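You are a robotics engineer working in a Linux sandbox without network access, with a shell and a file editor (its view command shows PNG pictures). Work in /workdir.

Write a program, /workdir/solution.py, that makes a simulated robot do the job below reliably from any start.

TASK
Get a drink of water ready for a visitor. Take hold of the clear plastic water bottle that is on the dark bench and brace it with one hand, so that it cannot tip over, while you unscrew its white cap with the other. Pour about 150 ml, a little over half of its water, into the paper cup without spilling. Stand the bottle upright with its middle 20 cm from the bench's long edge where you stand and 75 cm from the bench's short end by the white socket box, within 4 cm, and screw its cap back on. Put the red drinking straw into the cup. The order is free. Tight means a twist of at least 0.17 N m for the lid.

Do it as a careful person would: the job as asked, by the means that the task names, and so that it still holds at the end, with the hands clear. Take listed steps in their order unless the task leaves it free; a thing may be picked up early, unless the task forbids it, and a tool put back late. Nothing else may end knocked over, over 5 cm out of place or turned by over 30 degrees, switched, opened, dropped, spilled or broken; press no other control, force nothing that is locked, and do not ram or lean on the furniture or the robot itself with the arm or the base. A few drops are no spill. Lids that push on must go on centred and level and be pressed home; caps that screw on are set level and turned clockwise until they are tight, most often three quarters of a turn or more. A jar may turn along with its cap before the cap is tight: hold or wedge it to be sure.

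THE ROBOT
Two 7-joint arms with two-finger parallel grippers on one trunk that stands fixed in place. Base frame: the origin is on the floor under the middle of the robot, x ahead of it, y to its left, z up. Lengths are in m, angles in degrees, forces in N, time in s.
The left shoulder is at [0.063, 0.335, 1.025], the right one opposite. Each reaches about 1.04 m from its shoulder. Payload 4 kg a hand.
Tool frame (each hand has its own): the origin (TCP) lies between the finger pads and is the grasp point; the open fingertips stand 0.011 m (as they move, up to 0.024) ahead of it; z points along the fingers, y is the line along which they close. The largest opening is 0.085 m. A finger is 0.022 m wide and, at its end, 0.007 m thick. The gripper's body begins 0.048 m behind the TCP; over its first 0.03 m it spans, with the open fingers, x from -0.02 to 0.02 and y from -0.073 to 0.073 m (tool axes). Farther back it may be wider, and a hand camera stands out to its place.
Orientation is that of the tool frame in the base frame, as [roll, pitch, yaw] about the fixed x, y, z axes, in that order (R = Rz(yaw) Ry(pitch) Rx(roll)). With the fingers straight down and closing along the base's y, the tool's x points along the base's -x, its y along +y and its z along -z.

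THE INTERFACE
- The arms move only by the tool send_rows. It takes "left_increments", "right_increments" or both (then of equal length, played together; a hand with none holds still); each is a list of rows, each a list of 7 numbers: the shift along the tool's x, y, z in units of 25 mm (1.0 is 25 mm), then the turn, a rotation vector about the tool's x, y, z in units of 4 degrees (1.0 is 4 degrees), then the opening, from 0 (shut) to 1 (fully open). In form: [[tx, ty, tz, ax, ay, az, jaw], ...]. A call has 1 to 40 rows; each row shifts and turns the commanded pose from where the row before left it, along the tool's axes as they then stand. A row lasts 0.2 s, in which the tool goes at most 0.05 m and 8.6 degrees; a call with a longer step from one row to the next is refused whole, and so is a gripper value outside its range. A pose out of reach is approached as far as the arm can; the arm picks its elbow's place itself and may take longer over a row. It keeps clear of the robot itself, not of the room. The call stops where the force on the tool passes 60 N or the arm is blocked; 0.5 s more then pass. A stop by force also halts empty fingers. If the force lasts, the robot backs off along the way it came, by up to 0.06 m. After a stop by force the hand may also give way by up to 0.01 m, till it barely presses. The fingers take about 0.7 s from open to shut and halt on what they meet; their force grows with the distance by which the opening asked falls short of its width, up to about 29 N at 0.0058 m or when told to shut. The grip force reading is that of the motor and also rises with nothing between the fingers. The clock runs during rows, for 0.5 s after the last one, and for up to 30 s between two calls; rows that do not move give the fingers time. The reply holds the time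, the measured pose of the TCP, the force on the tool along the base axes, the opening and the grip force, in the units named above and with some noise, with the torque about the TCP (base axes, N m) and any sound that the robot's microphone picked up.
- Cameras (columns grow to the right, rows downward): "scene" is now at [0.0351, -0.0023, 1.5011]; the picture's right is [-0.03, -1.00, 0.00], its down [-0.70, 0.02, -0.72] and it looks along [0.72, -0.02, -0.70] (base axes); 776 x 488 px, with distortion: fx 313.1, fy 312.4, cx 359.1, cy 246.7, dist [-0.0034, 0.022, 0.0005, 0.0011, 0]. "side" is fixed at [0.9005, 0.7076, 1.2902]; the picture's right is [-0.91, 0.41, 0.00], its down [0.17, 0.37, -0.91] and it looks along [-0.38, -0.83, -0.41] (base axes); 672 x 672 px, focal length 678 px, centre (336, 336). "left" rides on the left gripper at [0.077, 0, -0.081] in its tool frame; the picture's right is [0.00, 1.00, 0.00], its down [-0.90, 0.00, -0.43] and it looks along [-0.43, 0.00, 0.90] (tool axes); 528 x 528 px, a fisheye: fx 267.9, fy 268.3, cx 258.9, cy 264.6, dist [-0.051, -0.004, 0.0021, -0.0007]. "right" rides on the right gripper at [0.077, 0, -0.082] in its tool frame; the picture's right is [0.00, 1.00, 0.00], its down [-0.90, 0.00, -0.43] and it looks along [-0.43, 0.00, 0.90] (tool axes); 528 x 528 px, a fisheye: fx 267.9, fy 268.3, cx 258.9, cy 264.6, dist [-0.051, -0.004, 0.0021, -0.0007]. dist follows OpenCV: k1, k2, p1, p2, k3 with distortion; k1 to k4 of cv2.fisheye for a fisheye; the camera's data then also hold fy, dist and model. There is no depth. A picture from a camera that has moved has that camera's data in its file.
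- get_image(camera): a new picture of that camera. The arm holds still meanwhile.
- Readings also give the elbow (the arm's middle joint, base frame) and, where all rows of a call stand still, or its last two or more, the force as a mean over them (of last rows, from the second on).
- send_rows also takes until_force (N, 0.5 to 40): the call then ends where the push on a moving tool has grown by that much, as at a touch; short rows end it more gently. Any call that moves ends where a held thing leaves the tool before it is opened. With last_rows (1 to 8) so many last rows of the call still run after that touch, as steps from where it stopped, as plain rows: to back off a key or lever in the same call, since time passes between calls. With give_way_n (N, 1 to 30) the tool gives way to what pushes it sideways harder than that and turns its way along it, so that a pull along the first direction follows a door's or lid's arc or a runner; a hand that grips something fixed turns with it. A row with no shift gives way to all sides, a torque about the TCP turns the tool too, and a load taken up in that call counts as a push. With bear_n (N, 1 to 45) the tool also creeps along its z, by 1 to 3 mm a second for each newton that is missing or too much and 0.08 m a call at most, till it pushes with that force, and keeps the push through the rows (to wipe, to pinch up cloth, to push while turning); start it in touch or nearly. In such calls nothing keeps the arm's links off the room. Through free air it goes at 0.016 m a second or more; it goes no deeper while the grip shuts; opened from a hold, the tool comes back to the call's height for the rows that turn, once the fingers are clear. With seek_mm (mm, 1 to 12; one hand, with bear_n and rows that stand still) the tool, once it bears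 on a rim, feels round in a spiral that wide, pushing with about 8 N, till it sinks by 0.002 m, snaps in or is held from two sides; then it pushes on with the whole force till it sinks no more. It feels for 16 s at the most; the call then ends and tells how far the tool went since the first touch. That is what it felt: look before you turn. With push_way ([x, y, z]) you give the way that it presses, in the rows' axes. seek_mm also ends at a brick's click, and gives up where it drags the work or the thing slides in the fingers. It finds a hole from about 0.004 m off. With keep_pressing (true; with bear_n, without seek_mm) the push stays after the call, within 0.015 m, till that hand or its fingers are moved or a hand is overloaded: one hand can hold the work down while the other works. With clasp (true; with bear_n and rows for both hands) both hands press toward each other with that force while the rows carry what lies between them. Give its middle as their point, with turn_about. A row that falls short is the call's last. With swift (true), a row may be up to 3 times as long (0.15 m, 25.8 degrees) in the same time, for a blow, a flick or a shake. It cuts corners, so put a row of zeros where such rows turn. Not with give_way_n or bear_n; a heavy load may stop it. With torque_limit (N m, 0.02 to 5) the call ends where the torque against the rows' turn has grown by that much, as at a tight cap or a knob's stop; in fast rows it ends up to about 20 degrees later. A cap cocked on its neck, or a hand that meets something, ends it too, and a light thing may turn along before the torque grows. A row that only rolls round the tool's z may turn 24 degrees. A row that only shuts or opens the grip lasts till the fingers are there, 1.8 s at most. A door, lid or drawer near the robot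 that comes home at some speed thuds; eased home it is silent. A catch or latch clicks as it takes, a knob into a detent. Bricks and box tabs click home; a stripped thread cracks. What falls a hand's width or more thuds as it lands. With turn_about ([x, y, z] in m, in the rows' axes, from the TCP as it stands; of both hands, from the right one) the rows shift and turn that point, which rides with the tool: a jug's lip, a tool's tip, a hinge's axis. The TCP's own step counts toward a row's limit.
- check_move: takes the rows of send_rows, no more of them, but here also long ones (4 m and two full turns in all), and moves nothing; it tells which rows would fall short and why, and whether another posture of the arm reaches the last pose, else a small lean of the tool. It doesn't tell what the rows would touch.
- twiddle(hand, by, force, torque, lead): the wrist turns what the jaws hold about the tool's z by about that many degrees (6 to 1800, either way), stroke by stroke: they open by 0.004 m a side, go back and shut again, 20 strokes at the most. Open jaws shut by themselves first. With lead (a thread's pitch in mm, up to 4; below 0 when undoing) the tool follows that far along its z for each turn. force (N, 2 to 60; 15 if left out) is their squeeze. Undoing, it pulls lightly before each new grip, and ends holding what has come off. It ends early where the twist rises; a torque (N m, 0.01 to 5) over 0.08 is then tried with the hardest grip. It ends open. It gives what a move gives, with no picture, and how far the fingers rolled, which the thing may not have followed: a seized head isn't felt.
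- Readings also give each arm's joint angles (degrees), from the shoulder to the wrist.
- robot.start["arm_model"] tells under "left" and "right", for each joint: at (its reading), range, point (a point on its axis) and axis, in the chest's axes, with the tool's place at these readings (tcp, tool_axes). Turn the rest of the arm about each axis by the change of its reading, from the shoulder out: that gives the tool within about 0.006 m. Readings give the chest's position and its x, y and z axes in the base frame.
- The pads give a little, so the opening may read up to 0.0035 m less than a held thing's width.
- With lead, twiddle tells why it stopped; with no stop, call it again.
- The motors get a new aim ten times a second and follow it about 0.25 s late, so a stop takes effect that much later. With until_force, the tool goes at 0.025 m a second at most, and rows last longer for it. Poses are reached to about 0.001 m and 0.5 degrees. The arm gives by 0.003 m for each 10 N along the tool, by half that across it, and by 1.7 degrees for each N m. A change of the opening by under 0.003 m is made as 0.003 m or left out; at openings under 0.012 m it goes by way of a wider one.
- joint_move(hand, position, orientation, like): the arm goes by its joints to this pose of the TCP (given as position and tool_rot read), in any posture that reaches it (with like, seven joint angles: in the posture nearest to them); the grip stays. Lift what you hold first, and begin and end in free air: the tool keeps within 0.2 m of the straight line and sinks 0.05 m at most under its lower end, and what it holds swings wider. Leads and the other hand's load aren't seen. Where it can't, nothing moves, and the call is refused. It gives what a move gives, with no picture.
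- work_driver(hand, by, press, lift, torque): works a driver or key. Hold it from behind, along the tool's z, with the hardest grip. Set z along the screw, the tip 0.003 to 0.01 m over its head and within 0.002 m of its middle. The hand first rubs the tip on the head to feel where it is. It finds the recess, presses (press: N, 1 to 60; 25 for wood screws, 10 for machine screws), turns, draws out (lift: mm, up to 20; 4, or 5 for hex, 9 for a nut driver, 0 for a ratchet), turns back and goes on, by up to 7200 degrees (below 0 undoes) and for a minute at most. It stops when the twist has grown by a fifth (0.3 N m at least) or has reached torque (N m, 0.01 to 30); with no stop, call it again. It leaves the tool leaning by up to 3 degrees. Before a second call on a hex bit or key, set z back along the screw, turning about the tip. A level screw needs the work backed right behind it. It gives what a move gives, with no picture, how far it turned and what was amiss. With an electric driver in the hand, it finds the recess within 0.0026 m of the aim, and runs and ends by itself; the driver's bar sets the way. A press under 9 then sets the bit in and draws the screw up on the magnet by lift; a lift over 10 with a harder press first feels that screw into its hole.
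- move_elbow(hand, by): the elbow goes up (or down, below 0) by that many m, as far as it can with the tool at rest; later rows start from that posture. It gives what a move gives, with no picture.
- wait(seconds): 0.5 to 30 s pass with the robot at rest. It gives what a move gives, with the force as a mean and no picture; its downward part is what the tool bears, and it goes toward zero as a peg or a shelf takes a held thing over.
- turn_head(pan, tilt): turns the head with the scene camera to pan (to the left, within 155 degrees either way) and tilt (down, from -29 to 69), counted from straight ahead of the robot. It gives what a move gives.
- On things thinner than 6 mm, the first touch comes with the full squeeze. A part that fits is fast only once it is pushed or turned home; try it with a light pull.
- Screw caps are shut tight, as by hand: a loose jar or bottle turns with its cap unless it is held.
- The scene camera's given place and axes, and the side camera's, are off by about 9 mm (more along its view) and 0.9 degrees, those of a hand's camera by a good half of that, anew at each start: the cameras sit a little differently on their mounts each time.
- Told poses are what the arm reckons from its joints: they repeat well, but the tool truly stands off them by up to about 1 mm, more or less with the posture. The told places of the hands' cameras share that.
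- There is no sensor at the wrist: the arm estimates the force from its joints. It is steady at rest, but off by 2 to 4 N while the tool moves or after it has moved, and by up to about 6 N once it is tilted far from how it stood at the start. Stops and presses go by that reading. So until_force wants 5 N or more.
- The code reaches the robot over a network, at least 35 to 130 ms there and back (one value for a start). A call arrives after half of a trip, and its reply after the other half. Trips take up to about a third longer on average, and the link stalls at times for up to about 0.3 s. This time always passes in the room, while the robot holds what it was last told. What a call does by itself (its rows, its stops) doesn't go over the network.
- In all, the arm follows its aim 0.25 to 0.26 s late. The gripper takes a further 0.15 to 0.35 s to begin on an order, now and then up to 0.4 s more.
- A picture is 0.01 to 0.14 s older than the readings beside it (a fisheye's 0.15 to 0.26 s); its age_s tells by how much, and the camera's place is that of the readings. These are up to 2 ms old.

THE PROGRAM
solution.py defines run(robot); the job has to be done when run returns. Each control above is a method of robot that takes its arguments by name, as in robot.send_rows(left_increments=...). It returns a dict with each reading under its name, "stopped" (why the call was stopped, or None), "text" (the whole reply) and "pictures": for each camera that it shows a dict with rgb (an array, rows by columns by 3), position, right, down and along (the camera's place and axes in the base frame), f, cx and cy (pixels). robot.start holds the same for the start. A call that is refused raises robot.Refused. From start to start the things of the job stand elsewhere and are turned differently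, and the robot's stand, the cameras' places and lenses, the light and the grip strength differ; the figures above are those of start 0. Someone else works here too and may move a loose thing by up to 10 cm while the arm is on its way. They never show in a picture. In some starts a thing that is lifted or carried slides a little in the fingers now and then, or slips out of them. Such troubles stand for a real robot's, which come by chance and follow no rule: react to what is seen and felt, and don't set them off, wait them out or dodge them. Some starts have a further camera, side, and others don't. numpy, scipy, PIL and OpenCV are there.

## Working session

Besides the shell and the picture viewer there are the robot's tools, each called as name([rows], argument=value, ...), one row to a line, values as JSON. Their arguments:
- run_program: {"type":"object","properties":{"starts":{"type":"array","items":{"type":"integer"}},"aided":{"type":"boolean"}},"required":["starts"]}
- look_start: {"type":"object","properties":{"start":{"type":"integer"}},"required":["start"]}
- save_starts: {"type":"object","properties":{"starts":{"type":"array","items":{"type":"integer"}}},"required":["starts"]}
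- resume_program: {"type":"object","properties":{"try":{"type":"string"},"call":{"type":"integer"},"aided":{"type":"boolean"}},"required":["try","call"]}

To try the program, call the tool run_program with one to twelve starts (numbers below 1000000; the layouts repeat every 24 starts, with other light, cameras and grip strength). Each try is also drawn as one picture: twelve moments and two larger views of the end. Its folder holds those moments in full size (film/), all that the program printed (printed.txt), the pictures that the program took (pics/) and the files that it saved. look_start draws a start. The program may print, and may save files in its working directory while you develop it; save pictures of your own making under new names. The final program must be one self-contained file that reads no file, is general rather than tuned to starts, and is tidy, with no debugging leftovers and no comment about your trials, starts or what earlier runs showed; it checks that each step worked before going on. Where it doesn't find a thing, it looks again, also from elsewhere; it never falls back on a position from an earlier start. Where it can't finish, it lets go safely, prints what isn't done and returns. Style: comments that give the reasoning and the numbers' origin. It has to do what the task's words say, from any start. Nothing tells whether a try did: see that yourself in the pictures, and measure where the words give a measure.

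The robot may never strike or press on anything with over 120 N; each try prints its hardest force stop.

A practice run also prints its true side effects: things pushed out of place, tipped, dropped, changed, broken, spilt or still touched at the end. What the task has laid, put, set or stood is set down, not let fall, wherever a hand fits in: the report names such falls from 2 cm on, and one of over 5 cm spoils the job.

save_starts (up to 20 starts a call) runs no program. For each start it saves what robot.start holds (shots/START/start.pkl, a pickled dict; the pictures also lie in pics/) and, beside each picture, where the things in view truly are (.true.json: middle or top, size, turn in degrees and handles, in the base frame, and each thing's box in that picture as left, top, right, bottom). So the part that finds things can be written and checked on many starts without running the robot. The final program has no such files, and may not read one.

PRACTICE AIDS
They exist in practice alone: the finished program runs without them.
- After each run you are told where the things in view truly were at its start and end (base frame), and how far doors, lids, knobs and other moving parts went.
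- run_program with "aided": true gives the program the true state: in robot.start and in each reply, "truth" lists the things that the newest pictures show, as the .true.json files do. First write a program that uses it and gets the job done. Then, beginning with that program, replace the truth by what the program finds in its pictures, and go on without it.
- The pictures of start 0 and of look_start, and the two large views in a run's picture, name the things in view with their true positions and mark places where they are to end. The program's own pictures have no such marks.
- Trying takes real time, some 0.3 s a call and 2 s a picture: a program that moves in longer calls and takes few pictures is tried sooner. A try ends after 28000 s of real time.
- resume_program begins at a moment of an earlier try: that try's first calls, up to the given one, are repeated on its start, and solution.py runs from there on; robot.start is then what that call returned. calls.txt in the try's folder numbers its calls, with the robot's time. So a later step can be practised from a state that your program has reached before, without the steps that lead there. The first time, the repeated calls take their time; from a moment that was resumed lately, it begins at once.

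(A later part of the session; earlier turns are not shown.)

```bash
cd /workdir; cat > summ.py <<'E'
import json,pickle,glob,os,sys
for s in range(40):
    th={}
    for f in glob.glob(f'shots/{s}/pics/*.true.json'):
        for t in json.load(open(f))['things']: th[t['name']]=t
    d=pickle.load(open(f'shots/{s}/start.pkl','rb'))
    b,c,be,st=[th.get(k,{}) for k in ['water bottle','paper cup','demo bench','drinking straw']]
    print(s,'B',b.get('centre'),b.get('size'),'C',c.get('centre'),c.get('size'),'S',st.get('centre'),st.get('yaw'),st.get('size'),'T',be.get('top'),be.get('size'),be.get('yaw'),'side' in d['pictures'],[k for k in th if k not in ['water bottle','paper cup','demo bench','drinking straw']])
for s in range(40):
    d=pickle.load(open(f'shots/{s}/start.pkl','rb'))
    print(s,d['left_position'],d['left_tool_rot'],d['right_position'],d['right_tool_rot'],d['chest position'],d['head pan, tilt'],[(k,p['rgb'].shape[:2],p['f']) for k,p in d['pictures'].items()], d['pictures']['scene']['position'])
E
python3 summ.py
```

```text
0 B [0.845, -0.024, 0.89] [0.064, 0.064, 0.201] C [0.771, -0.191, 0.846] [0.09, 0.088, 0.112] S [0.76, 0.137, 0.793] 0.0 [0.007, 0.007, 0.225] T [1.04, 0.09, 0.79] [1.36, 0.74] -90.0 True []
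1 B [0.827, -0.113, 0.89] [0.064, 0.064, 0.201] C [0.784, -0.327, 0.846] [0.09, 0.088, 0.112] S [0.76, 0.087, 0.793] 0.0 [0.007, 0.007, 0.225] T [1.04, 0.04, 0.79] [1.36, 0.74] -90.0 True []
2 B [0.816, -0.132, 0.89] [0.064, 0.064, 0.201] C [0.798, -0.246, 0.846] [0.09, 0.088, 0.112] S [0.71, 0.137, 0.793] 0.0 [0.007, 0.007, 0.225] T [0.99, 0.09, 0.79] [1.36, 0.74] -90.0 True []
3 B [0.876, -0.09, 0.89] [0.064, 0.064, 0.201] C [0.727, -0.3, 0.846] [0.09, 0.088, 0.112] S [0.76, 0.187, 0.793] 0.0 [0.007, 0.007, 0.225] T [1.04, 0.14, 0.79] [1.36, 0.74] -90.0 True []
4 B [0.816, 0.084, 0.89] [0.064, 0.064, 0.201] C [0.765, -0.273, 0.846] [0.09, 0.088, 0.112] S [0.71, 0.187, 0.793] 0.0 [0.007, 0.007, 0.225] T [0.99, 0.14, 0.79] [1.36, 0.74] -90.0 True ['lid']
5 B [0.745, -0.005, 0.89] [0.064, 0.064, 0.201] C [0.661, -0.302, 0.846] [0.09, 0.088, 0.112] S [0.71, 0.187, 0.793] 0.0 [0.007, 0.007, 0.225] T [0.99, 0.14, 0.79] [1.36, 0.74] -90.0 True ['lid']
6 B [0.835, -0.051, 0.89] [0.064, 0.064, 0.201] C [0.886, -0.216, 0.846] [0.09, 0.088, 0.112] S [0.76, 0.137, 0.793] 0.0 [0.007, 0.007, 0.225] T [1.04, 0.09, 0.79] [1.36, 0.74] -90.0 True []
7 B [0.928, -0.161, 0.89] [0.064, 0.064, 0.201] C [0.891, -0.303, 0.846] [0.09, 0.088, 0.112] S [0.76, 0.087, 0.793] 0.0 [0.007, 0.007, 0.225] T [1.04, 0.04, 0.79] [1.36, 0.74] -90.0 True []
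8 B [0.637, 0.039, 0.89] [0.064, 0.064, 0.201] C [0.693, -0.074, 0.846] [0.09, 0.088, 0.112] S [0.71, 0.137, 0.793] 0.0 [0.007, 0.007, 0.225] T [0.99, 0.09, 0.79] [1.36, 0.74] -90.0 True ['lid']
9 B [0.684, 0.033, 0.89] [0.064, 0.064, 0.201] C [0.902, -0.117, 0.846] [0.09, 0.088, 0.112] S [0.76, 0.187, 0.793] 0.0 [0.007, 0.007, 0.225] T [1.04, 0.14, 0.79] [1.36, 0.74] -90.0 True ['lid']
10 B [0.724, -0.061, 0.89] [0.064, 0.064, 0.201] C [0.793, -0.354, 0.846] [0.09, 0.088, 0.112] S [0.76, 0.137, 0.793] 0.0 [0.007, 0.007, 0.225] T [1.04, 0.09, 0.79] [1.36, 0.74] -90.0 True ['lid']
11 B [0.876, -0.149, 0.89] [0.064, 0.064, 0.201] C [0.7, -0.326, 0.846] [0.09, 0.088, 0.112] S [0.71, 0.137, 0.793] 0.0 [0.007, 0.007, 0.225] T [0.99, 0.09, 0.79] [1.36, 0.74] -90.0 True []
12 B [0.874, 0.003, 0.89] [0.064, 0.064, 0.201] C [0.733, -0.294, 0.846] [0.09, 0.088, 0.112] S [0.76, 0.137, 0.793] 0.0 [0.007, 0.007, 0.225] T [1.04, 0.09, 0.79] [1.36, 0.74] -90.0 True []
13 B [0.842, 0.097, 0.89] [0.064, 0.064, 0.201] C [0.792, -0.215, 0.846] [0.09, 0.088, 0.112] S [0.76, 0.137, 0.793] 0.0 [0.007, 0.007, 0.225] T [1.04, 0.09, 0.79] [1.36, 0.74] -90.0 True []
14 B [0.702, -0.101, 0.89] [0.064, 0.064, 0.201] C [0.818, -0.266, 0.846] [0.09, 0.088, 0.112] S [0.76, 0.087, 0.793] 0.0 [0.007, 0.007, 0.225] T [1.04, 0.04, 0.79] [1.36, 0.74] -90.0 True ['lid']
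15 B [0.898, -0.117, 0.89] [0.064, 0.064, 0.201] C [0.663, -0.096, 0.846] [0.09, 0.088, 0.112] S [0.71, 0.137, 0.793] 0.0 [0.007, 0.007, 0.225] T [0.99, 0.09, 0.79] [1.36, 0.74] -90.0 True []
16 B [0.901, 0.166, 0.89] [0.064, 0.064, 0.201] C [0.755, -0.332, 0.846] [0.09, 0.088, 0.112] S [0.76, 0.187, 0.793] 0.0 [0.007, 0.007, 0.225] T [1.04, 0.14, 0.79] [1.36, 0.74] -90.0 True []
17 B [0.868, -0.051, 0.89] [0.064, 0.064, 0.201] C [0.7, -0.416, 0.846] [0.09, 0.088, 0.112] S [0.76, 0.087, 0.793] 0.0 [0.007, 0.007, 0.225] T [1.04, 0.04, 0.79] [1.36, 0.74] -90.0 True []
18 B [0.836, -0.102, 0.89] [0.064, 0.064, 0.201] C [0.652, -0.322, 0.846] [0.09, 0.088, 0.112] S [0.71, 0.187, 0.793] 0.0 [0.007, 0.007, 0.225] T [0.99, 0.14, 0.79] [1.36, 0.74] -90.0 True []
19 B [0.908, -0.166, 0.89] [0.064, 0.064, 0.201] C [0.641, -0.305, 0.846] [0.09, 0.088, 0.112] S [0.71, 0.137, 0.793] 0.0 [0.007, 0.007, 0.225] T [0.99, 0.09, 0.79] [1.36, 0.74] -90.0 True []
20 B [0.955, -0.125, 0.89] [0.064, 0.064, 0.201] C [0.774, -0.247, 0.846] [0.09, 0.088, 0.112] S [0.76, 0.137, 0.793] 0.0 [0.007, 0.007, 0.225] T [1.04, 0.09, 0.79] [1.36, 0.74] -90.0 True []
21 B [0.839, -0.158, 0.89] [0.064, 0.064, 0.201] C [0.895, -0.306, 0.846] [0.09, 0.088, 0.112] S [0.76, 0.087, 0.793] 0.0 [0.007, 0.007, 0.225] T [1.04, 0.04, 0.79] [1.36, 0.74] -90.0 True []
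22 B [0.721, -0.06, 0.89] [0.064, 0.064, 0.201] C [0.861, -0.228, 0.846] [0.09, 0.088, 0.112] S [0.76, 0.137, 0.793] 0.0 [0.007, 0.007, 0.225] T [1.04, 0.09, 0.79] [1.36, 0.74] -90.0 True ['lid']
23 B [0.738, -0.051, 0.89] [0.064, 0.064, 0.201] C [0.859, -0.204, 0.846] [0.09, 0.088, 0.112] S [0.76, 0.137, 0.793] 0.0 [0.007, 0.007, 0.225] T [1.04, 0.09, 0.79] [1.36, 0.74] -90.0 True ['lid']
24 B [0.845, -0.024, 0.89] [0.064, 0.064, 0.201] C [0.771, -0.191, 0.846] [0.09, 0.088, 0.112] S [0.76, 0.137, 0.793] 0.0 [0.007, 0.007, 0.225] T [1.04, 0.09, 0.79] [1.36, 0.74] -90.0 True []
25 B [0.827, -0.113, 0.89] [0.064, 0.064, 0.201] C [0.784, -0.327, 0.846] [0.09, 0.088, 0.112] S [0.76, 0.087, 0.793] 0.0 [0.007, 0.007, 0.225] T [1.04, 0.04, 0.79] [1.36, 0.74] -90.0 True []
26 B [0.816, -0.132, 0.89] [0.064, 0.064, 0.201] C [0.798, -0.246, 0.846] [0.09, 0.088, 0.112] S [0.71, 0.137, 0.793] 0.0 [0.007, 0.007, 0.225] T [0.99, 0.09, 0.79] [1.36, 0.74] -90.0 True []
27 B [0.876, -0.09, 0.89] [0.064, 0.064, 0.201] C [0.727, -0.3, 0.846] [0.09, 0.088, 0.112] S [0.76, 0.187, 0.793] 0.0 [0.007, 0.007, 0.225] T [1.04, 0.14, 0.79] [1.36, 0.74] -90.0 True []
28 B [0.816, 0.084, 0.89] [0.064, 0.064, 0.201] C [0.765, -0.273, 0.846] [0.09, 0.088, 0.112] S [0.71, 0.187, 0.793] 0.0 [0.007, 0.007, 0.225] T [0.99, 0.14, 0.79] [1.36, 0.74] -90.0 True []
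29 B [0.745, -0.005, 0.89] [0.064, 0.064, 0.201] C [0.661, -0.302, 0.846] [0.09, 0.088, 0.112] S [0.71, 0.187, 0.793] 0.0 [0.007, 0.007, 0.225] T [0.99, 0.14, 0.79] [1.36, 0.74] -90.0 True ['lid']
30 B [0.835, -0.051, 0.89] [0.064, 0.064, 0.201] C [0.886, -0.216, 0.846] [0.09, 0.088, 0.112] S [0.76, 0.137, 0.793] 0.0 [0.007, 0.007, 0.225] T [1.04, 0.09, 0.79] [1.36, 0.74] -90.0 True []
31 B [0.928, -0.161, 0.89] [0.064, 0.064, 0.201] C [0.891, -0.303, 0.846] [0.09, 0.088, 0.112] S [0.76, 0.087, 0.793] 0.0 [0.007, 0.007, 0.225] T [1.04, 0.04, 0.79] [1.36, 0.74] -90.0 True []
32 B [0.637, 0.039, 0.89] [0.064, 0.064, 0.201] C [0.693, -0.074, 0.846] [0.09, 0.088, 0.112] S [0.71, 0.137, 0.793] 0.0 [0.007, 0.007, 0.225] T [0.99, 0.09, 0.79] [1.36, 0.74] -90.0 True ['lid']
33 B [0.684, 0.033, 0.89] [0.064, 0.064, 0.201] C [0.902, -0.117, 0.846] [0.09, 0.088, 0.112] S [0.76, 0.187, 0.793] 0.0 [0.007, 0.007, 0.225] T [1.04, 0.14, 0.79] [1.36, 0.74] -90.0 True ['lid']
34 B [0.724, -0.061, 0.89] [0.064, 0.064, 0.201] C [0.793, -0.354, 0.846] [0.09, 0.088, 0.112] S [0.76, 0.137, 0.793] 0.0 [0.007, 0.007, 0.225] T [1.04, 0.09, 0.79] [1.36, 0.74] -90.0 True ['lid']
35 B [0.876, -0.149, 0.89] [0.064, 0.064, 0.201] C [0.7, -0.326, 0.846] [0.09, 0.088, 0.112] S [0.71, 0.137, 0.793] 0.0 [0.007, 0.007, 0.225] T [0.99, 0.09, 0.79] [1.36, 0.74] -90.0 True []
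36 B [0.874, 0.003, 0.89] [0.064, 0.064, 0.201] C [0.733, -0.294, 0.846] [0.09, 0.088, 0.112] S [0.76, 0.137, 0.793] 0.0 [0.007, 0.007, 0.225] T [1.04, 0.09, 0.79] [1.36, 0.74] -90.0 True []
37 B [0.842, 0.097, 0.89] [0.064, 0.064, 0.201] C [0.792, -0.215, 0.846] [0.09, 0.088, 0.112] S [0.76, 0.137, 0.793] 0.0 [0.007, 0.007, 0.225] T None None None True []
38 B [0.702, -0.101, 0.89] [0.064, 0.064, 0.201] C [0.818, -0.266, 0.846] [0.09, 0.088, 0.112] S [0.76, 0.087, 0.793] 0.0 [0.007, 0.007, 0.225] T [1.04, 0.04, 0.79] [1.36, 0.74] -90.0 True []
39 B [0.898, -0.117, 0.89] [0.064, 0.064, 0.201] C [0.663, -0.096, 0.846] [0.09, 0.088, 0.112] S [0.71, 0.137, 0.793] 0.0 [0.007, 0.007, 0.225] T [0.99, 0.09, 0.79] [1.36, 0.74] -90.0 True []
0 [0.3423, 0.1571, 1.2151] [-180.0, 0.0, -180.0] [0.4237, -0.1787, 1.153] [-180.0, 0.1, 180.0] [0.0001, 0.0001, 1.0247] [-1.4, 44.2] [('scene', (488, 776), 313.1), ('right', (528, 528), 267.9), ('left', (528, 528), 267.9), ('side', (672, 672), 678.5)] [ 0.0351 -0.0023  1.5011]
1 [0.4487, 0.1, 1.1129] [180.0, 0.0, 180.0] [0.3933, -0.2379, 1.146] [-180.0, 0.0, -180.0] [0.0, -0.0001, 1.0249] [-8.7, 29.3] [('scene', (488, 776), 417.1), ('right', (528, 528), 267.9), ('left', (528, 528), 267.9), ('side', (672, 672), 793.4)] [ 0.0537 -0.0167  1.5211]
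2 [0.3507, 0.1354, 1.168] [179.9, 0.1, 179.9] [0.3316, -0.1771, 1.1878] [-180.0, 0.0, -180.0] [0.0, -0.0, 1.0248] [-6.3, 48.5] [('scene', (488, 776), 308.3), ('right', (528, 528), 267.9), ('left', (528, 528), 267.9), ('side', (672, 672), 653.2)] [ 0.0303 -0.0096  1.4943]
3 [0.3466, 0.1464, 1.1853] [-180.0, 0.0, 180.0] [0.3177, -0.202, 1.2026] [179.9, 0.2, 179.9] [0.0, -0.0, 1.0247] [-14.3, 34.3] [('scene', (488, 776), 344.6), ('right', (528, 528), 267.9), ('left', (528, 528), 267.9), ('side', (672, 672), 649.8)] [ 0.0399 -0.0245  1.5176]
4 [0.4272, 0.1708, 1.1132] [180.0, 0.0, 180.0] [0.4163, -0.1948, 1.1546] [-180.0, 0.0, 180.0] [-0.0001, 0.0, 1.0249] [-6.0, 44.7] [('scene', (488, 776), 417.3), ('right', (528, 528), 267.9), ('left', (528, 528), 267.9), ('side', (672, 672), 923.2)] [ 0.0342 -0.0095  1.5003]
5 [0.3609, 0.1054, 1.1676] [180.0, -0.1, -180.0] [0.324, -0.1909, 1.1878] [179.9, 0.2, -179.9] [-0.0001, -0.0, 1.0248] [3.7, 46.3] [('scene', (488, 776), 346.4), ('right', (528, 528), 267.9), ('left', (528, 528), 267.9), ('side', (672, 672), 618.7)] [0.0329 0.0057 1.4977]
6 [0.4251, 0.1756, 1.1131] [180.0, 0.0, 180.0] [0.3422, -0.1579, 1.2035] [180.0, 0.1, 179.8] [-0.0001, 0.0001, 1.0247] [-4.5, 29.0] [('scene', (488, 776), 416.8), ('right', (528, 528), 267.9), ('left', (528, 528), 267.9), ('side', (672, 672), 679.7)] [ 0.0457 -0.008   1.5268]
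7 [0.3536, 0.1293, 1.1756] [-180.0, 0.0, -179.9] [0.4039, -0.22, 1.1131] [180.0, 0.0, 180.0] [-0.0001, 0.0001, 1.0247] [-20.1, 29.0] [('scene', (488, 776), 320.6), ('right', (528, 528), 267.9), ('left', (528, 528), 267.9), ('side', (672, 672), 676.5)] [ 0.0398 -0.0351  1.5269]
8 [0.4106, 0.2076, 1.1128] [180.0, 0.0, 180.0] [0.3483, -0.142, 1.1823] [180.0, -0.1, 179.9] [-0.0, 0.0001, 1.0247] [-15.2, 45.7] [('scene', (488, 776), 373.8), ('right', (528, 528), 267.9), ('left', (528, 528), 267.9), ('side', (672, 672), 712.9)] [ 0.0305 -0.0236  1.4987]
9 [0.3491, 0.1397, 1.1806] [180.0, 0.0, 180.0] [0.432, -0.1589, 1.1405] [179.9, 0.1, 179.9] [-0.0001, -0.0002, 1.0249] [-5.3, 47.7] [('scene', (488, 776), 419.5), ('right', (528, 528), 267.9), ('left', (528, 528), 267.9), ('side', (672, 672), 768.4)] [ 0.0313 -0.0081  1.4957]
10 [0.3594, 0.111, 1.1507] [180.0, 0.0, 179.9] [0.3269, -0.1868, 1.1853] [180.0, 0.1, 179.9] [0.0, -0.0001, 1.0249] [2.5, 42.9] [('scene', (488, 776), 309.4), ('right', (528, 528), 267.9), ('left', (528, 528), 267.9), ('side', (672, 672), 923.2)] [0.0362 0.0039 1.5031]
11 [0.449, 0.0995, 1.1125] [180.0, -0.1, -179.9] [0.326, -0.1873, 1.1887] [180.0, 0.0, -180.0] [-0.0, -0.0, 1.0248] [-2.4, 43.1] [('scene', (488, 776), 331.6), ('right', (528, 528), 267.9), ('left', (528, 528), 267.9), ('side', (672, 672), 680.5)] [ 0.036  -0.004   1.5028]
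12 [0.3408, 0.1589, 1.202] [180.0, 0.0, 179.9] [0.3359, -0.1698, 1.1766] [180.0, 0.0, -180.0] [0.0001, 0.0001, 1.0248] [-20.4, 48.8] [('scene', (488, 776), 372.6), ('right', (528, 528), 267.9), ('left', (528, 528), 267.9), ('side', (672, 672), 707.9)] [ 0.0251 -0.0301  1.4939]
13 [0.3431, 0.1538, 1.2024] [180.0, 0.0, 180.0] [0.3469, -0.1466, 1.1784] [180.0, 0.0, 179.9] [0.0002, 0.0, 1.0247] [-5.6, 48.4] [('scene', (488, 776), 352.7), ('right', (528, 528), 267.9), ('left', (528, 528), 267.9), ('side', (672, 672), 691.6)] [ 0.0305 -0.0086  1.4946]
14 [0.354, 0.1267, 1.1812] [180.0, 0.0, -180.0] [0.3761, -0.2641, 1.1961] [180.0, 0.0, -180.0] [-0.0, 0.0002, 1.0247] [-14.3, 38.4] [('scene', (488, 776), 304.3), ('right', (528, 528), 267.9), ('left', (528, 528), 267.9), ('side', (672, 672), 727.3)] [ 0.0371 -0.0237  1.5105]
15 [0.3445, 0.1506, 1.1625] [180.0, 0.0, -180.0] [0.4087, -0.2115, 1.1376] [-180.0, 0.1, 179.9] [0.0, 0.0001, 1.025] [-22.2, 40.1] [('scene', (488, 776), 401.2), ('right', (528, 528), 267.9), ('left', (528, 528), 267.9), ('side', (672, 672), 696.1)] [ 0.0317 -0.0358  1.5076]
16 [0.3524, 0.132, 1.1585] [-180.0, 0.0, 180.0] [0.3628, -0.0991, 1.1834] [180.0, 0.0, -180.0] [-0.0, 0.0001, 1.0248] [-14.1, 42.2] [('scene', (488, 776), 401.5), ('right', (528, 528), 267.9), ('left', (528, 528), 267.9), ('side', (672, 672), 694.8)] [ 0.0341 -0.0228  1.5042]
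17 [0.4497, 0.0967, 1.1134] [-180.0, 0.0, 179.9] [0.4083, -0.2117, 1.1132] [179.9, 0.1, 180.0] [0.0001, -0.0, 1.0247] [-4.3, 33.5] [('scene', (488, 776), 389.1), ('right', (528, 528), 267.9), ('left', (528, 528), 267.9), ('side', (672, 672), 693.6)] [ 0.0432 -0.0074  1.5188]
18 [0.3621, 0.1042, 1.1919] [180.0, 0.0, -179.9] [0.3974, -0.2313, 1.1427] [-180.0, 0.0, 180.0] [-0.0, -0.0001, 1.0248] [-3.0, 38.5] [('scene', (488, 776), 305.5), ('right', (528, 528), 267.9), ('left', (528, 528), 267.9), ('side', (672, 672), 700.9)] [ 0.0399 -0.0051  1.5104]
19 [0.3714, 0.0632, 1.1487] [180.0, 0.0, -179.9] [0.3857, -0.2488, 1.1133] [180.0, 0.1, -180.0] [0.0001, 0.0001, 1.0248] [-10.1, 43.2] [('scene', (488, 776), 314.0), ('right', (528, 528), 267.9), ('left', (528, 528), 267.9), ('side', (672, 672), 659.9)] [ 0.0346 -0.0161  1.5026]
20 [0.3569, 0.1182, 1.1576] [180.0, 0.0, 179.8] [0.3308, -0.1791, 1.1889] [-180.0, 0.0, -180.0] [-0.0, 0.0, 1.0249] [-13.7, 41.0] [('scene', (488, 776), 419.7), ('right', (528, 528), 267.9), ('left', (528, 528), 267.9), ('side', (672, 672), 636.0)] [ 0.0353 -0.0223  1.5062]
21 [0.3627, 0.0987, 1.173] [-180.0, 0.0, -179.9] [0.4081, -0.2127, 1.1137] [-180.0, 0.0, 179.9] [-0.0002, -0.0, 1.025] [-14.7, 38.3] [('scene', (488, 776), 393.5), ('right', (528, 528), 267.9), ('left', (528, 528), 267.9), ('side', (672, 672), 649.7)] [ 0.037  -0.0243  1.5107]
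22 [0.4264, 0.1728, 1.1133] [-180.0, 0.1, 180.0] [0.3921, -0.24, 1.1423] [179.9, -0.1, -179.9] [-0.0001, -0.0, 1.0247] [-14.1, 46.7] [('scene', (488, 776), 360.1), ('right', (528, 528), 267.9), ('left', (528, 528), 267.9), ('side', (672, 672), 728.3)] [ 0.03   -0.0217  1.4972]
23 [0.4151, 0.1975, 1.1447] [180.0, 0.0, 180.0] [0.418, -0.192, 1.1486] [180.0, 0.0, -180.0] [0.0002, -0.0, 1.0249] [-8.9, 31.7] [('scene', (488, 776), 405.9), ('right', (528, 528), 267.9), ('left', (528, 528), 267.9), ('side', (672, 672), 665.0)] [ 0.0434 -0.0155  1.522 ]
24 [0.4328, 0.1549, 1.113] [180.0, 0.0, 180.0] [0.3327, -0.1756, 1.1801] [180.0, 0.1, 179.8] [-0.0001, 0.0, 1.025] [-7.6, 38.3] [('scene', (488, 776), 348.1), ('right', (528, 528), 267.9), ('left', (528, 528), 267.9), ('side', (672, 672), 923.2)] [ 0.0393 -0.0127  1.5107]
25 [0.4354, 0.1472, 1.1132] [-180.0, 0.0, -180.0] [0.3325, -0.176, 1.1958] [-180.0, 0.0, 179.9] [-0.0001, 0.0001, 1.0249] [-5.4, 35.6] [('scene', (488, 776), 308.1), ('right', (528, 528), 267.9), ('left', (528, 528), 267.9), ('side', (672, 672), 693.1)] [ 0.0416 -0.0092  1.5153]
26 [0.3686, 0.0743, 1.1779] [180.0, 0.0, -180.0] [0.3935, -0.2379, 1.1594] [180.0, 0.0, -180.0] [-0.0001, -0.0001, 1.0247] [-6.3, 46.6] [('scene', (488, 776), 373.7), ('right', (528, 528), 267.9), ('left', (528, 528), 267.9), ('side', (672, 672), 773.7)] [ 0.0322 -0.0098  1.4973]
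27 [0.4471, 0.1081, 1.1128] [180.0, 0.0, -180.0] [0.4108, -0.2067, 1.1137] [180.0, 0.2, 180.0] [0.0001, -0.0, 1.0248] [-22.6, 51.3] [('scene', (488, 776), 315.8), ('right', (528, 528), 267.9), ('left', (528, 528), 267.9), ('side', (672, 672), 643.5)] [ 0.0214 -0.0322  1.4903]
28 [0.3524, 0.1308, 1.1953] [180.0, 0.0, 180.0] [0.4181, -0.1912, 1.1384] [-180.0, 0.0, 180.0] [0.0002, -0.0001, 1.0248] [-19.4, 33.3] [('scene', (488, 776), 358.1), ('right', (528, 528), 267.9), ('left', (528, 528), 267.9), ('side', (672, 672), 688.2)] [ 0.0379 -0.0331  1.5192]
29 [0.4402, 0.1331, 1.1128] [180.0, 0.0, -180.0] [0.4007, -0.2254, 1.1512] [179.9, 0.1, 180.0] [-0.0001, 0.0, 1.025] [-16.3, 34.9] [('scene', (488, 776), 407.4), ('right', (528, 528), 267.9), ('left', (528, 528), 267.9), ('side', (672, 672), 774.4)] [ 0.0387 -0.0278  1.5166]
30 [0.4152, 0.1978, 1.1136] [-179.9, 0.1, 180.0] [0.4278, -0.1678, 1.1485] [-180.0, 0.1, -180.0] [0.0, 0.0001, 1.0249] [-18.4, 28.7] [('scene', (488, 776), 342.5), ('right', (528, 528), 267.9), ('left', (528, 528), 267.9), ('side', (672, 672), 706.5)] [ 0.0409 -0.0322  1.5273]
31 [0.3617, 0.1037, 1.1559] [180.0, 0.0, -180.0] [0.3219, -0.1947, 1.2168] [-180.0, 0.0, -180.0] [-0.0001, -0.0001, 1.0249] [-3.6, 39.8] [('scene', (488, 776), 352.8), ('right', (528, 528), 267.9), ('left', (528, 528), 267.9), ('side', (672, 672), 728.7)] [ 0.0404 -0.0061  1.5069]
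32 [0.4256, 0.1732, 1.1131] [-180.0, 0.0, -180.0] [0.3566, -0.1198, 1.1822] [-180.0, 0.0, 180.0] [0.0003, 0.0, 1.0249] [-24.8, 46.6] [('scene', (488, 776), 337.7), ('right', (528, 528), 267.9), ('left', (528, 528), 267.9), ('side', (672, 672), 735.2)] [ 0.0246 -0.0372  1.4973]
33 [0.4082, 0.2116, 1.1721] [180.0, 0.0, -180.0] [0.4434, -0.1181, 1.1135] [179.9, -0.1, 180.0] [-0.0001, 0.0001, 1.0248] [-2.1, 37.3] [('scene', (488, 776), 393.2), ('right', (528, 528), 267.9), ('left', (528, 528), 267.9), ('side', (672, 672), 725.9)] [ 0.0408 -0.0035  1.5124]
34 [0.3549, 0.1269, 1.1531] [179.9, 0.1, 179.9] [0.4102, -0.2078, 1.135] [-180.0, 0.1, 179.9] [-0.0001, 0.0001, 1.0248] [-4.7, 35.1] [('scene', (488, 776), 402.0), ('right', (528, 528), 267.9), ('left', (528, 528), 267.9), ('side', (672, 672), 762.3)] [ 0.0421 -0.008   1.5161]
35 [0.3688, 0.0745, 1.1664] [179.9, -0.1, -179.9] [0.3858, -0.2503, 1.1375] [180.0, 0.1, -179.9] [-0.0, -0.0001, 1.0248] [-22.5, 50.1] [('scene', (488, 776), 325.0), ('right', (528, 528), 267.9), ('left', (528, 528), 267.9), ('side', (672, 672), 671.5)] [ 0.0284 -0.0349  1.4846]
36 [0.4321, 0.1569, 1.1128] [180.0, 0.0, 180.0] [0.3504, -0.1363, 1.1896] [180.0, -0.1, 179.9] [0.0, 0.0001, 1.0249] [-8.6, 32.7] [('scene', (488, 776), 350.7), ('right', (528, 528), 267.9), ('left', (528, 528), 267.9), ('side', (672, 672), 709.5)] [ 0.0429 -0.0149  1.5204]
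37 [0.4131, 0.2025, 1.1514] [-180.0, 0.1, -180.0] [0.4181, -0.1912, 1.1381] [180.0, 0.0, 180.0] [-0.0001, -0.0001, 1.0248] [-10.2, 46.2] [('scene', (488, 776), 293.5), ('right', (528, 528), 267.9), ('left', (528, 528), 267.9), ('side', (672, 672), 680.7)] [ 0.0318 -0.0158  1.498 ]
38 [0.3507, 0.1366, 1.1531] [180.0, 0.0, -180.0] [0.3087, -0.2146, 1.2259] [179.9, 0.0, -179.9] [0.0, -0.0002, 1.0249] [-21.8, 38.5] [('scene', (488, 776), 376.9), ('right', (528, 528), 267.9), ('left', (528, 528), 267.9), ('side', (672, 672), 692.9)] [ 0.0332 -0.0356  1.5105]
39 [0.3496, 0.1398, 1.1843] [-179.9, 0.1, -179.9] [0.4122, -0.204, 1.1451] [179.9, 0.0, 180.0] [0.0, -0.0001, 1.0247] [-2.5, 39.5] [('scene', (488, 776), 370.6), ('right', (528, 528), 267.9), ('left', (528, 528), 267.9), ('side', (672, 672), 708.7)] [ 0.0392 -0.0042  1.5087]
```

```bash
cd /workdir; cat shots/4/pics/*.true.json | head -c 3000; echo; cat > mont.py <<'E'
import sys,cv2,numpy as np
def montage(ims,cols,scale=1.0,labels=None):
    ims=[cv2.resize(i,None,fx=scale,fy=scale,interpolation=cv2.INTER_AREA if scale<1 else cv2.INTER_CUBIC) for i in ims]
    h=max(i.shape[0] for i in ims); w=max(i.shape[1] for i in ims)
    rows=(len(ims)+cols-1)//cols
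    M=np.zeros((rows*h,cols*w,3),np.uint8)
    for k,i in enumerate(ims):
        r,c=divmod(k,cols); M[r*h:r*h+i.shape[0],c*w:c*w+i.shape[1]]=i
        if labels: cv2.putText(M,str(labels[k]),(c*w+4,r*h+18),0,0.6,(0,255,255),2)
    return M
if __name__=='__main__':
    out=sys.argv[1]; cols=int(sys.argv[2]); sc=float(sys.argv[3]); fs=sys.argv[4:]
    cv2.imwrite(out,montage([cv2.imread(f) for f in fs],cols,sc,[f.split('/')[-3][-8:]+'/'+f.split('/')[-1][:-4] if f.count('/')>1 else f for f in fs]))
E
mkdir -p v; python3 mont.py v/a.png 3 0.75 $(for i in 1 2 3 4 5 6 7 8 9 10 11 12; do echo shots/$i/pics/000_scene.png; done);  python3 mont.py v/b.png 4 0.65 $(for i in 1 2 3 4 5 6 7 8 9 10 11 12; do echo shots/$i/pics/000_side.png; done)
```

```text
{"time_s": 0.0, "things": [{"name": "water bottle", "centre": [0.816, 0.084, 0.89], "size": [0.064, 0.064, 0.201], "yaw": 113.0, "tilt": 0, "foot_top_z": [0.79, 0.991], "box": [191, 364, 236, 434]}, {"name": "paper cup", "centre": [0.765, -0.273, 0.846], "size": [0.09, 0.088, 0.112], "yaw": -148.0, "tilt": 0, "foot_top_z": [0.79, 0.902], "box": [45, 329, 100, 386]}, {"name": "demo bench", "top": [0.99, 0.14, 0.79], "size": [1.36, 0.74], "yaw": -90.0}, {"name": "drinking straw", "centre": [0.71, 0.187, 0.793], "size": [0.007, 0.007, 0.225], "yaw": 0.0, "tilt": 90, "foot_top_z": [0.79, 0.797], "box": [209, 338, 321, 344]}, {"name": "lid", "centre": [0.816, 0.084, 0.988], "size": [0.032, 0.032, 0.012], "yaw": 113.0, "tilt": 0, "foot_top_z": [0.982, 0.994]}]}{"time_s": 0.0, "things": [{"name": "water bottle", "centre": [0.816, 0.084, 0.89], "size": [0.064, 0.064, 0.201], "yaw": 113.0, "tilt": 0, "foot_top_z": [0.79, 0.991]}, {"name": "paper cup", "centre": [0.765, -0.273, 0.846], "size": [0.09, 0.088, 0.112], "yaw": -148.0, "tilt":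 0, "foot_top_z": [0.79, 0.902], "box": [194, 339, 242, 401]}, {"name": "demo bench", "top": [0.99, 0.14, 0.79], "size": [1.36, 0.74], "yaw": -90.0}, {"name": "drinking straw", "centre": [0.71, 0.187, 0.793], "size": [0.007, 0.007, 0.225], "yaw": 0.0, "tilt": 90, "foot_top_z": [0.79, 0.797], "box": [375, 319, 446, 330]}, {"name": "lid", "centre": [0.816, 0.084, 0.988], "size": [0.032, 0.032, 0.012], "yaw": 113.0, "tilt": 0, "foot_top_z": [0.982, 0.994]}]}{"time_s": 0.0, "things": [{"name": "water bottle", "centre": [0.816, 0.084, 0.89], "size": [0.064, 0.064, 0.201], "yaw": 113.0, "tilt": 0, "foot_top_z": [0.79, 0.991], "box": [270, 175, 304, 246]}, {"name": "paper cup", "centre": [0.765, -0.273, 0.846], "size": [0.09, 0.088, 0.112], "yaw": -148.0, "tilt": 0, "foot_top_z": [0.79, 0.902], "box": [421, 192, 460, 248]}, {"name": "demo bench", "top": [0.99, 0.14, 0.79], "size": [1.36, 0.74], "yaw": -90.0}, {"name": "drinking straw", "centre": [0.71, 0.187, 0.793], "size": [0.007, 0.007, 0.225], "yaw": 0.0, "tilt": 90, "foot_top_z": [0.79, 0.797], "box": [197, 265, 295, 277]}, {"name": "lid", "centre": [0.816, 0.084, 0.988], "size": [0.032, 0.032, 0.012], "yaw": 113.0, "tilt": 0, "foot_top_z": [0.982, 0.994], "box": [272, 166, 288, 179]}]}{"time_s": 0.0, "things": [{"name": "water bottle", "centre": [0.816, 0.084, 0.89], "size": [0.064, 0.064, 0.201], "yaw": 113.0, "tilt": 0, "foot_top_z": [0.79, 0.991], "box": [156, 344, 209, 493]}, {"name": "paper cup", "centre": [0.765, -0.273, 0.846], "size": [0.09, 0.088, 0.112], "yaw": -148.0, "tilt": 0, "foot_top_z": [0.79, 0.902], "box": [316, 350, 372, 428]}, {"name": "demo bench", "top": [0.99, 0.14, 0.79], "size": [1.36, 0.74], "yaw": -90.0}, {"name": "drinking straw", "centre": [0.71, 0.187, 0.793], "size": [0.007, 0.007, 0.225],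 "yaw": 0.0, "tilt": 90, "foot_top_z": [0.79, 0.797], "box": [138, 492, 258, 565]}, {"name": "lid", "centre": [0.816, 0.084, 0.988], "size": [0.032, 0.032, 0
```

View /workdir/v/a.png

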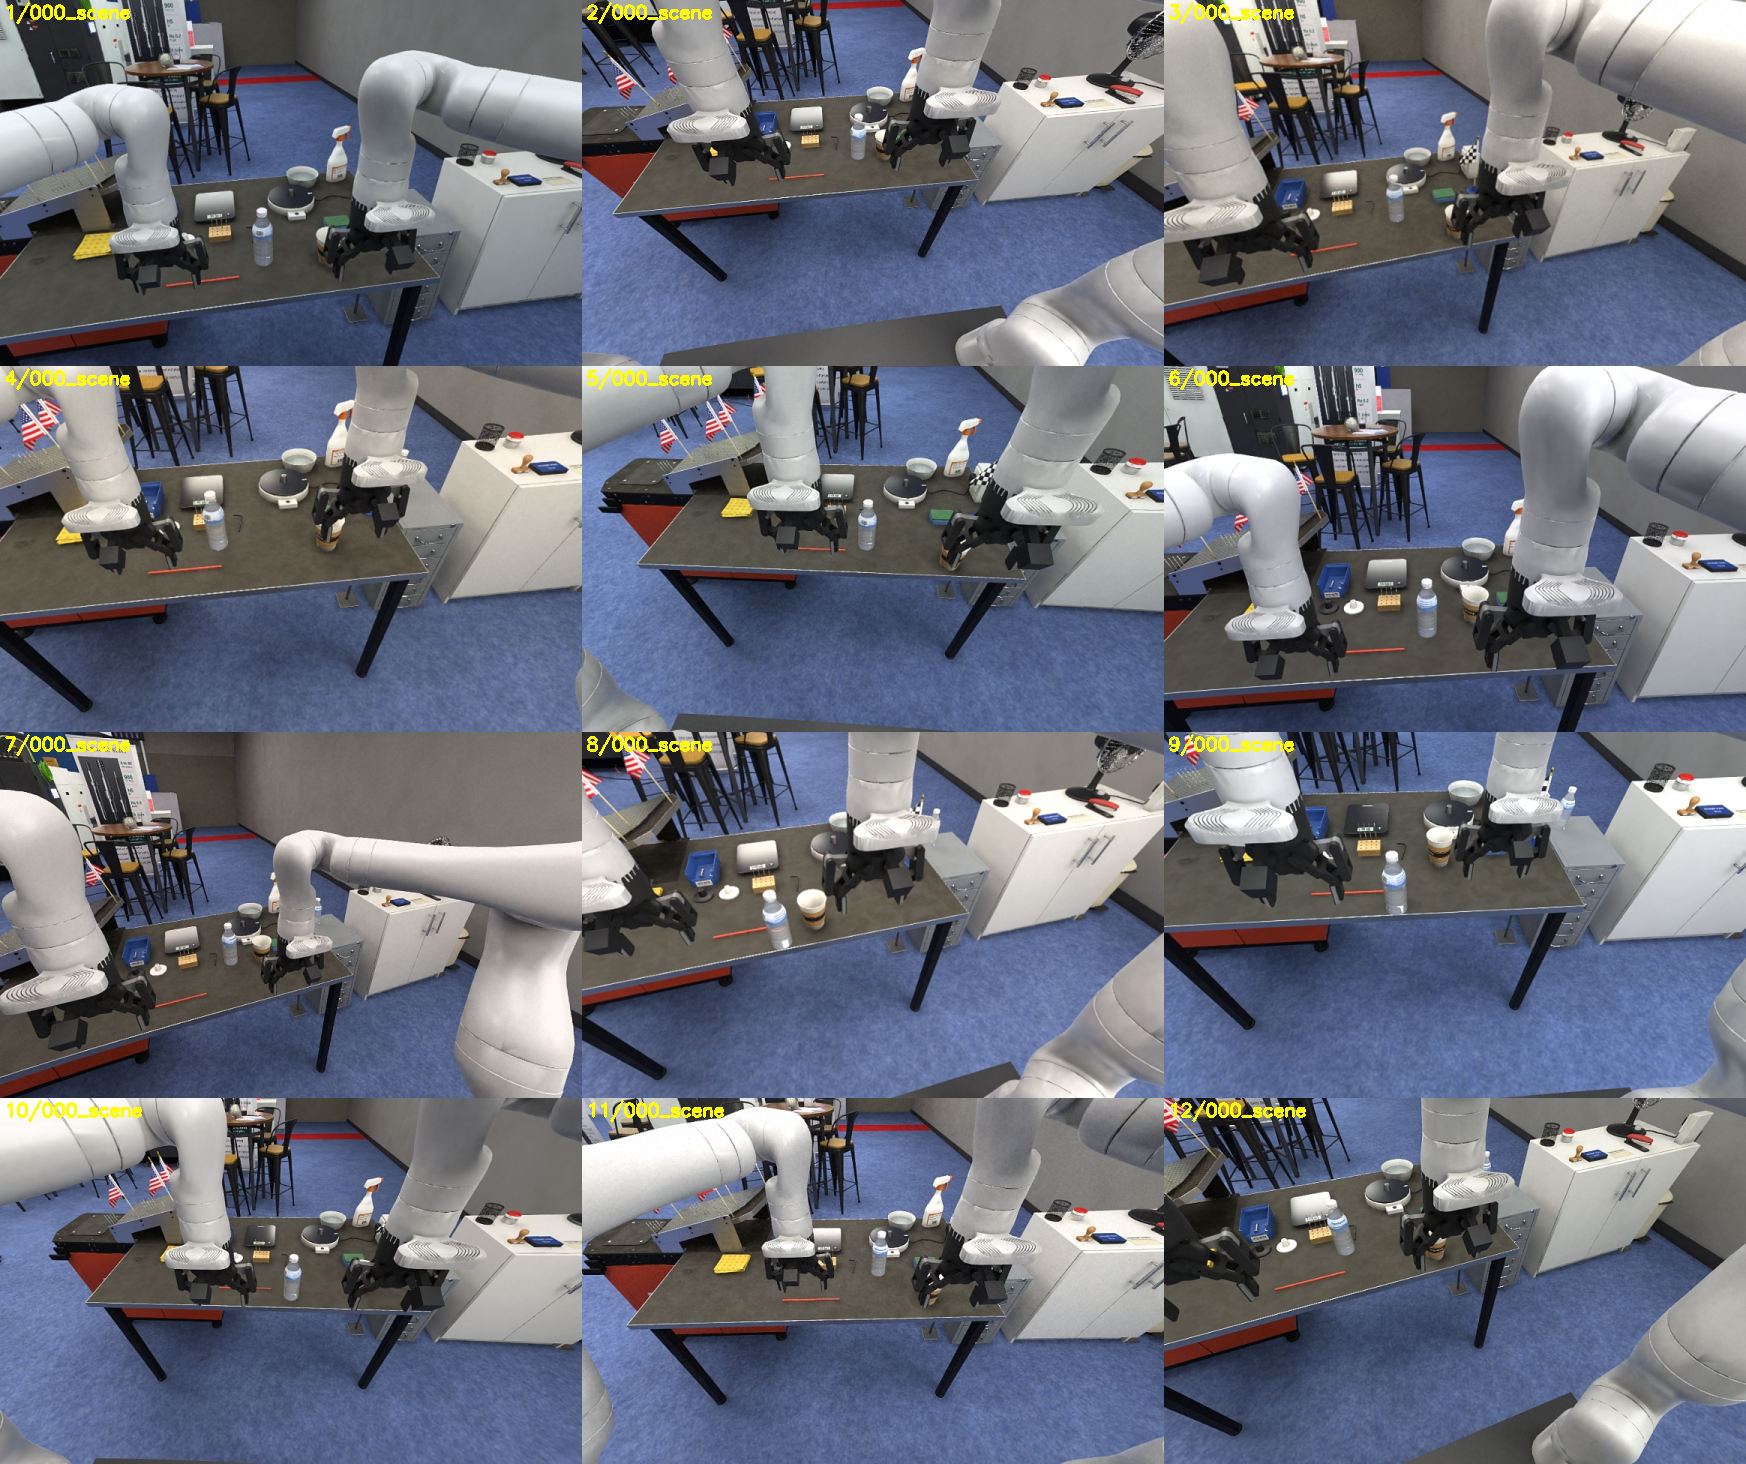

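View /workdir/v/b.png

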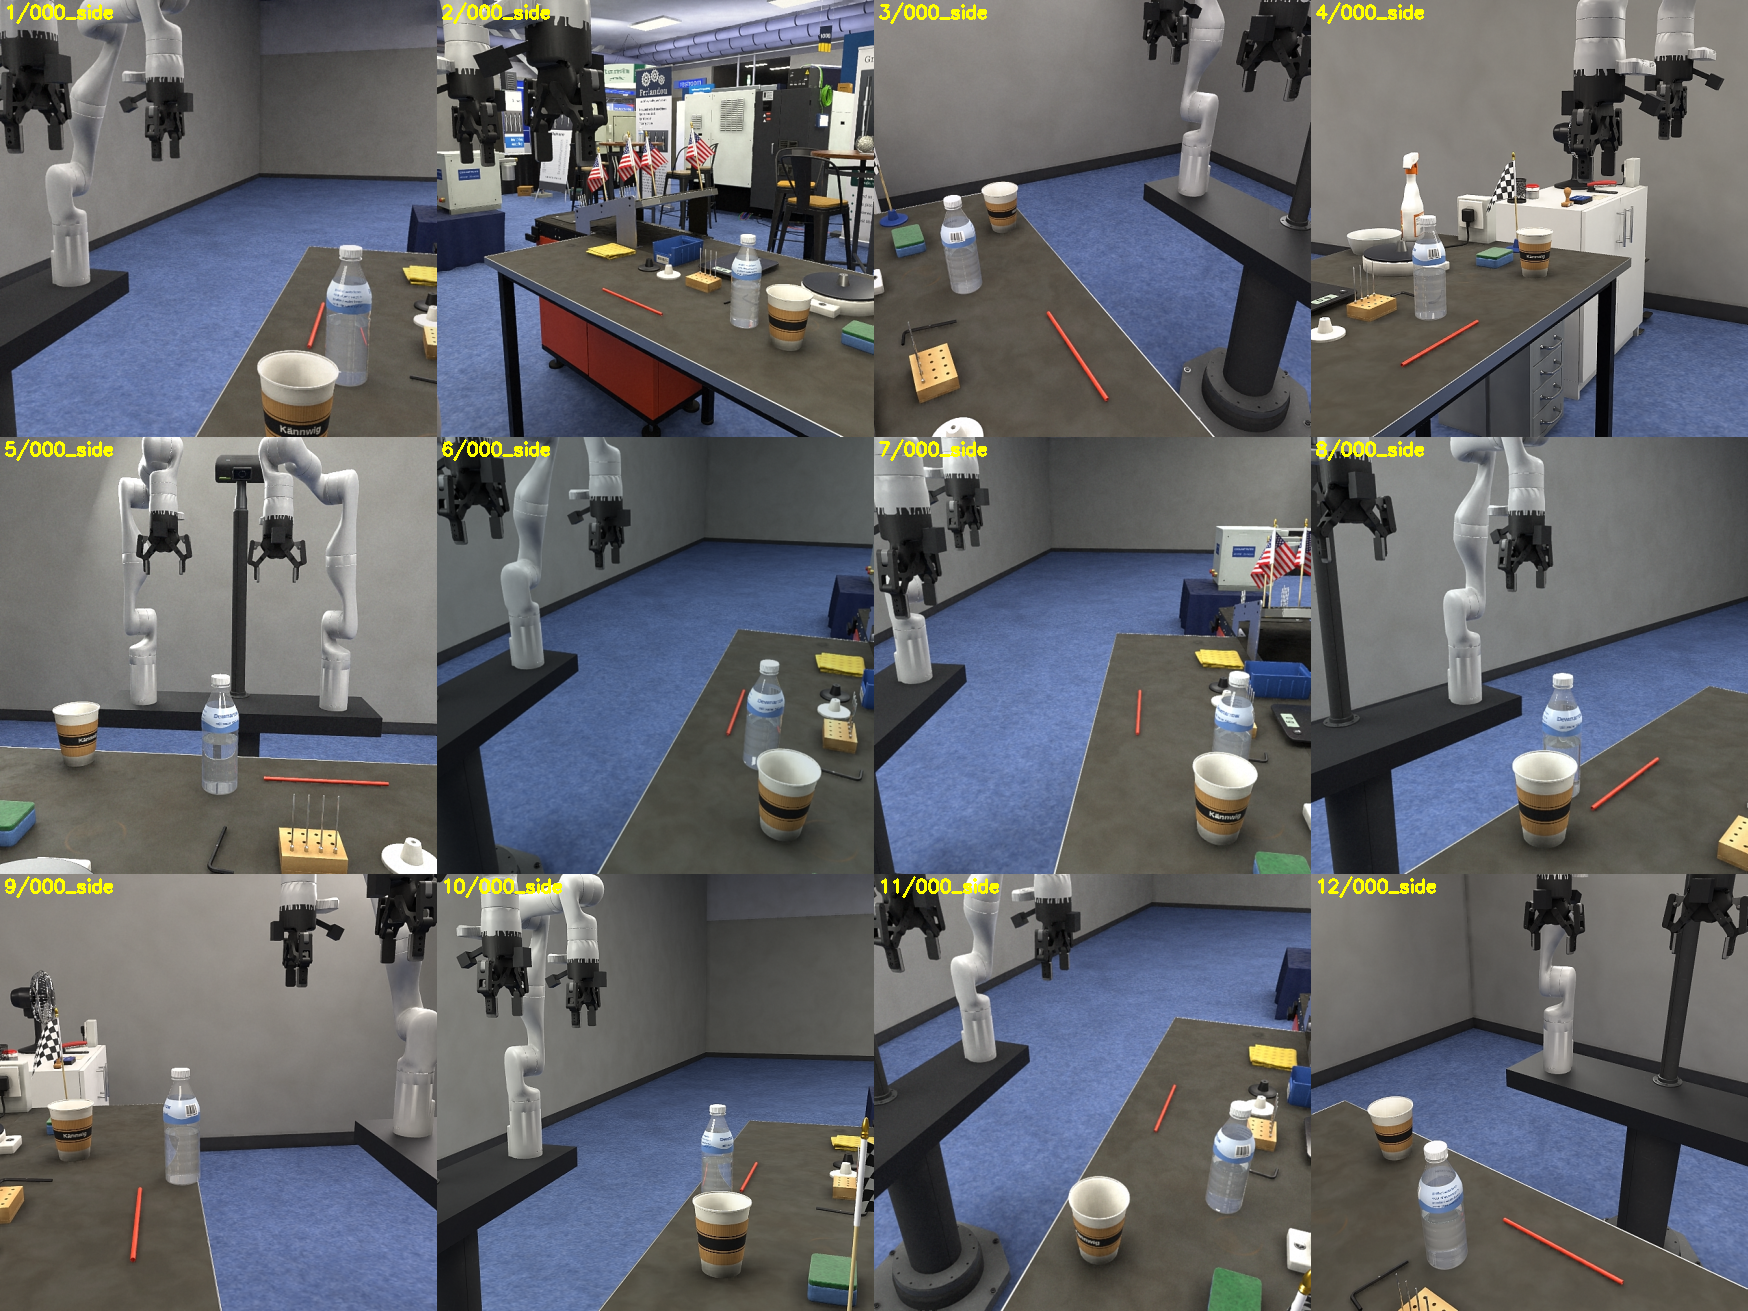

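```bash
cd /workdir; cat > crop.py <<'E'
import json,cv2,numpy as np
from mont import montage
ims=[];lab=[]
for s in range(40):
    t=json.load(open(f'shots/{s}/pics/000_side.true.json'))['things']
    b=[x for x in t if x['name']=='water bottle' and 'box' in x]
    if not b: continue
    l,tp,r,bt=b[0]['box']
    if bt-tp<165: continue
    im=cv2.imread(f'shots/{s}/pics/000_side.png')
    cx=(l+r)//2; h=bt-tp
    c=im[max(0,tp-25):bt+10,max(0,cx-h//3):cx+h//3]
    ims.append(cv2.resize(c,None,fx=560/c.shape[0],fy=560/c.shape[0],interpolation=cv2.INTER_CUBIC));lab.append(s)
cv2.imwrite('v/a.png',montage(ims[:10],5,1,lab[:10]))
a=cv2.imread('shots/4/pics/000_side.png')[0:300,330:630]
b=cv2.imread('shots/5/pics/000_side.png')[0:300,170:470]
c=cv2.imread('shots/10/pics/000_side.png')[0:300,0:300]
cv2.imwrite('v/b.png',montage([a,b,c],3,2))
E
python3 crop.py
```

```text
(no output)
```

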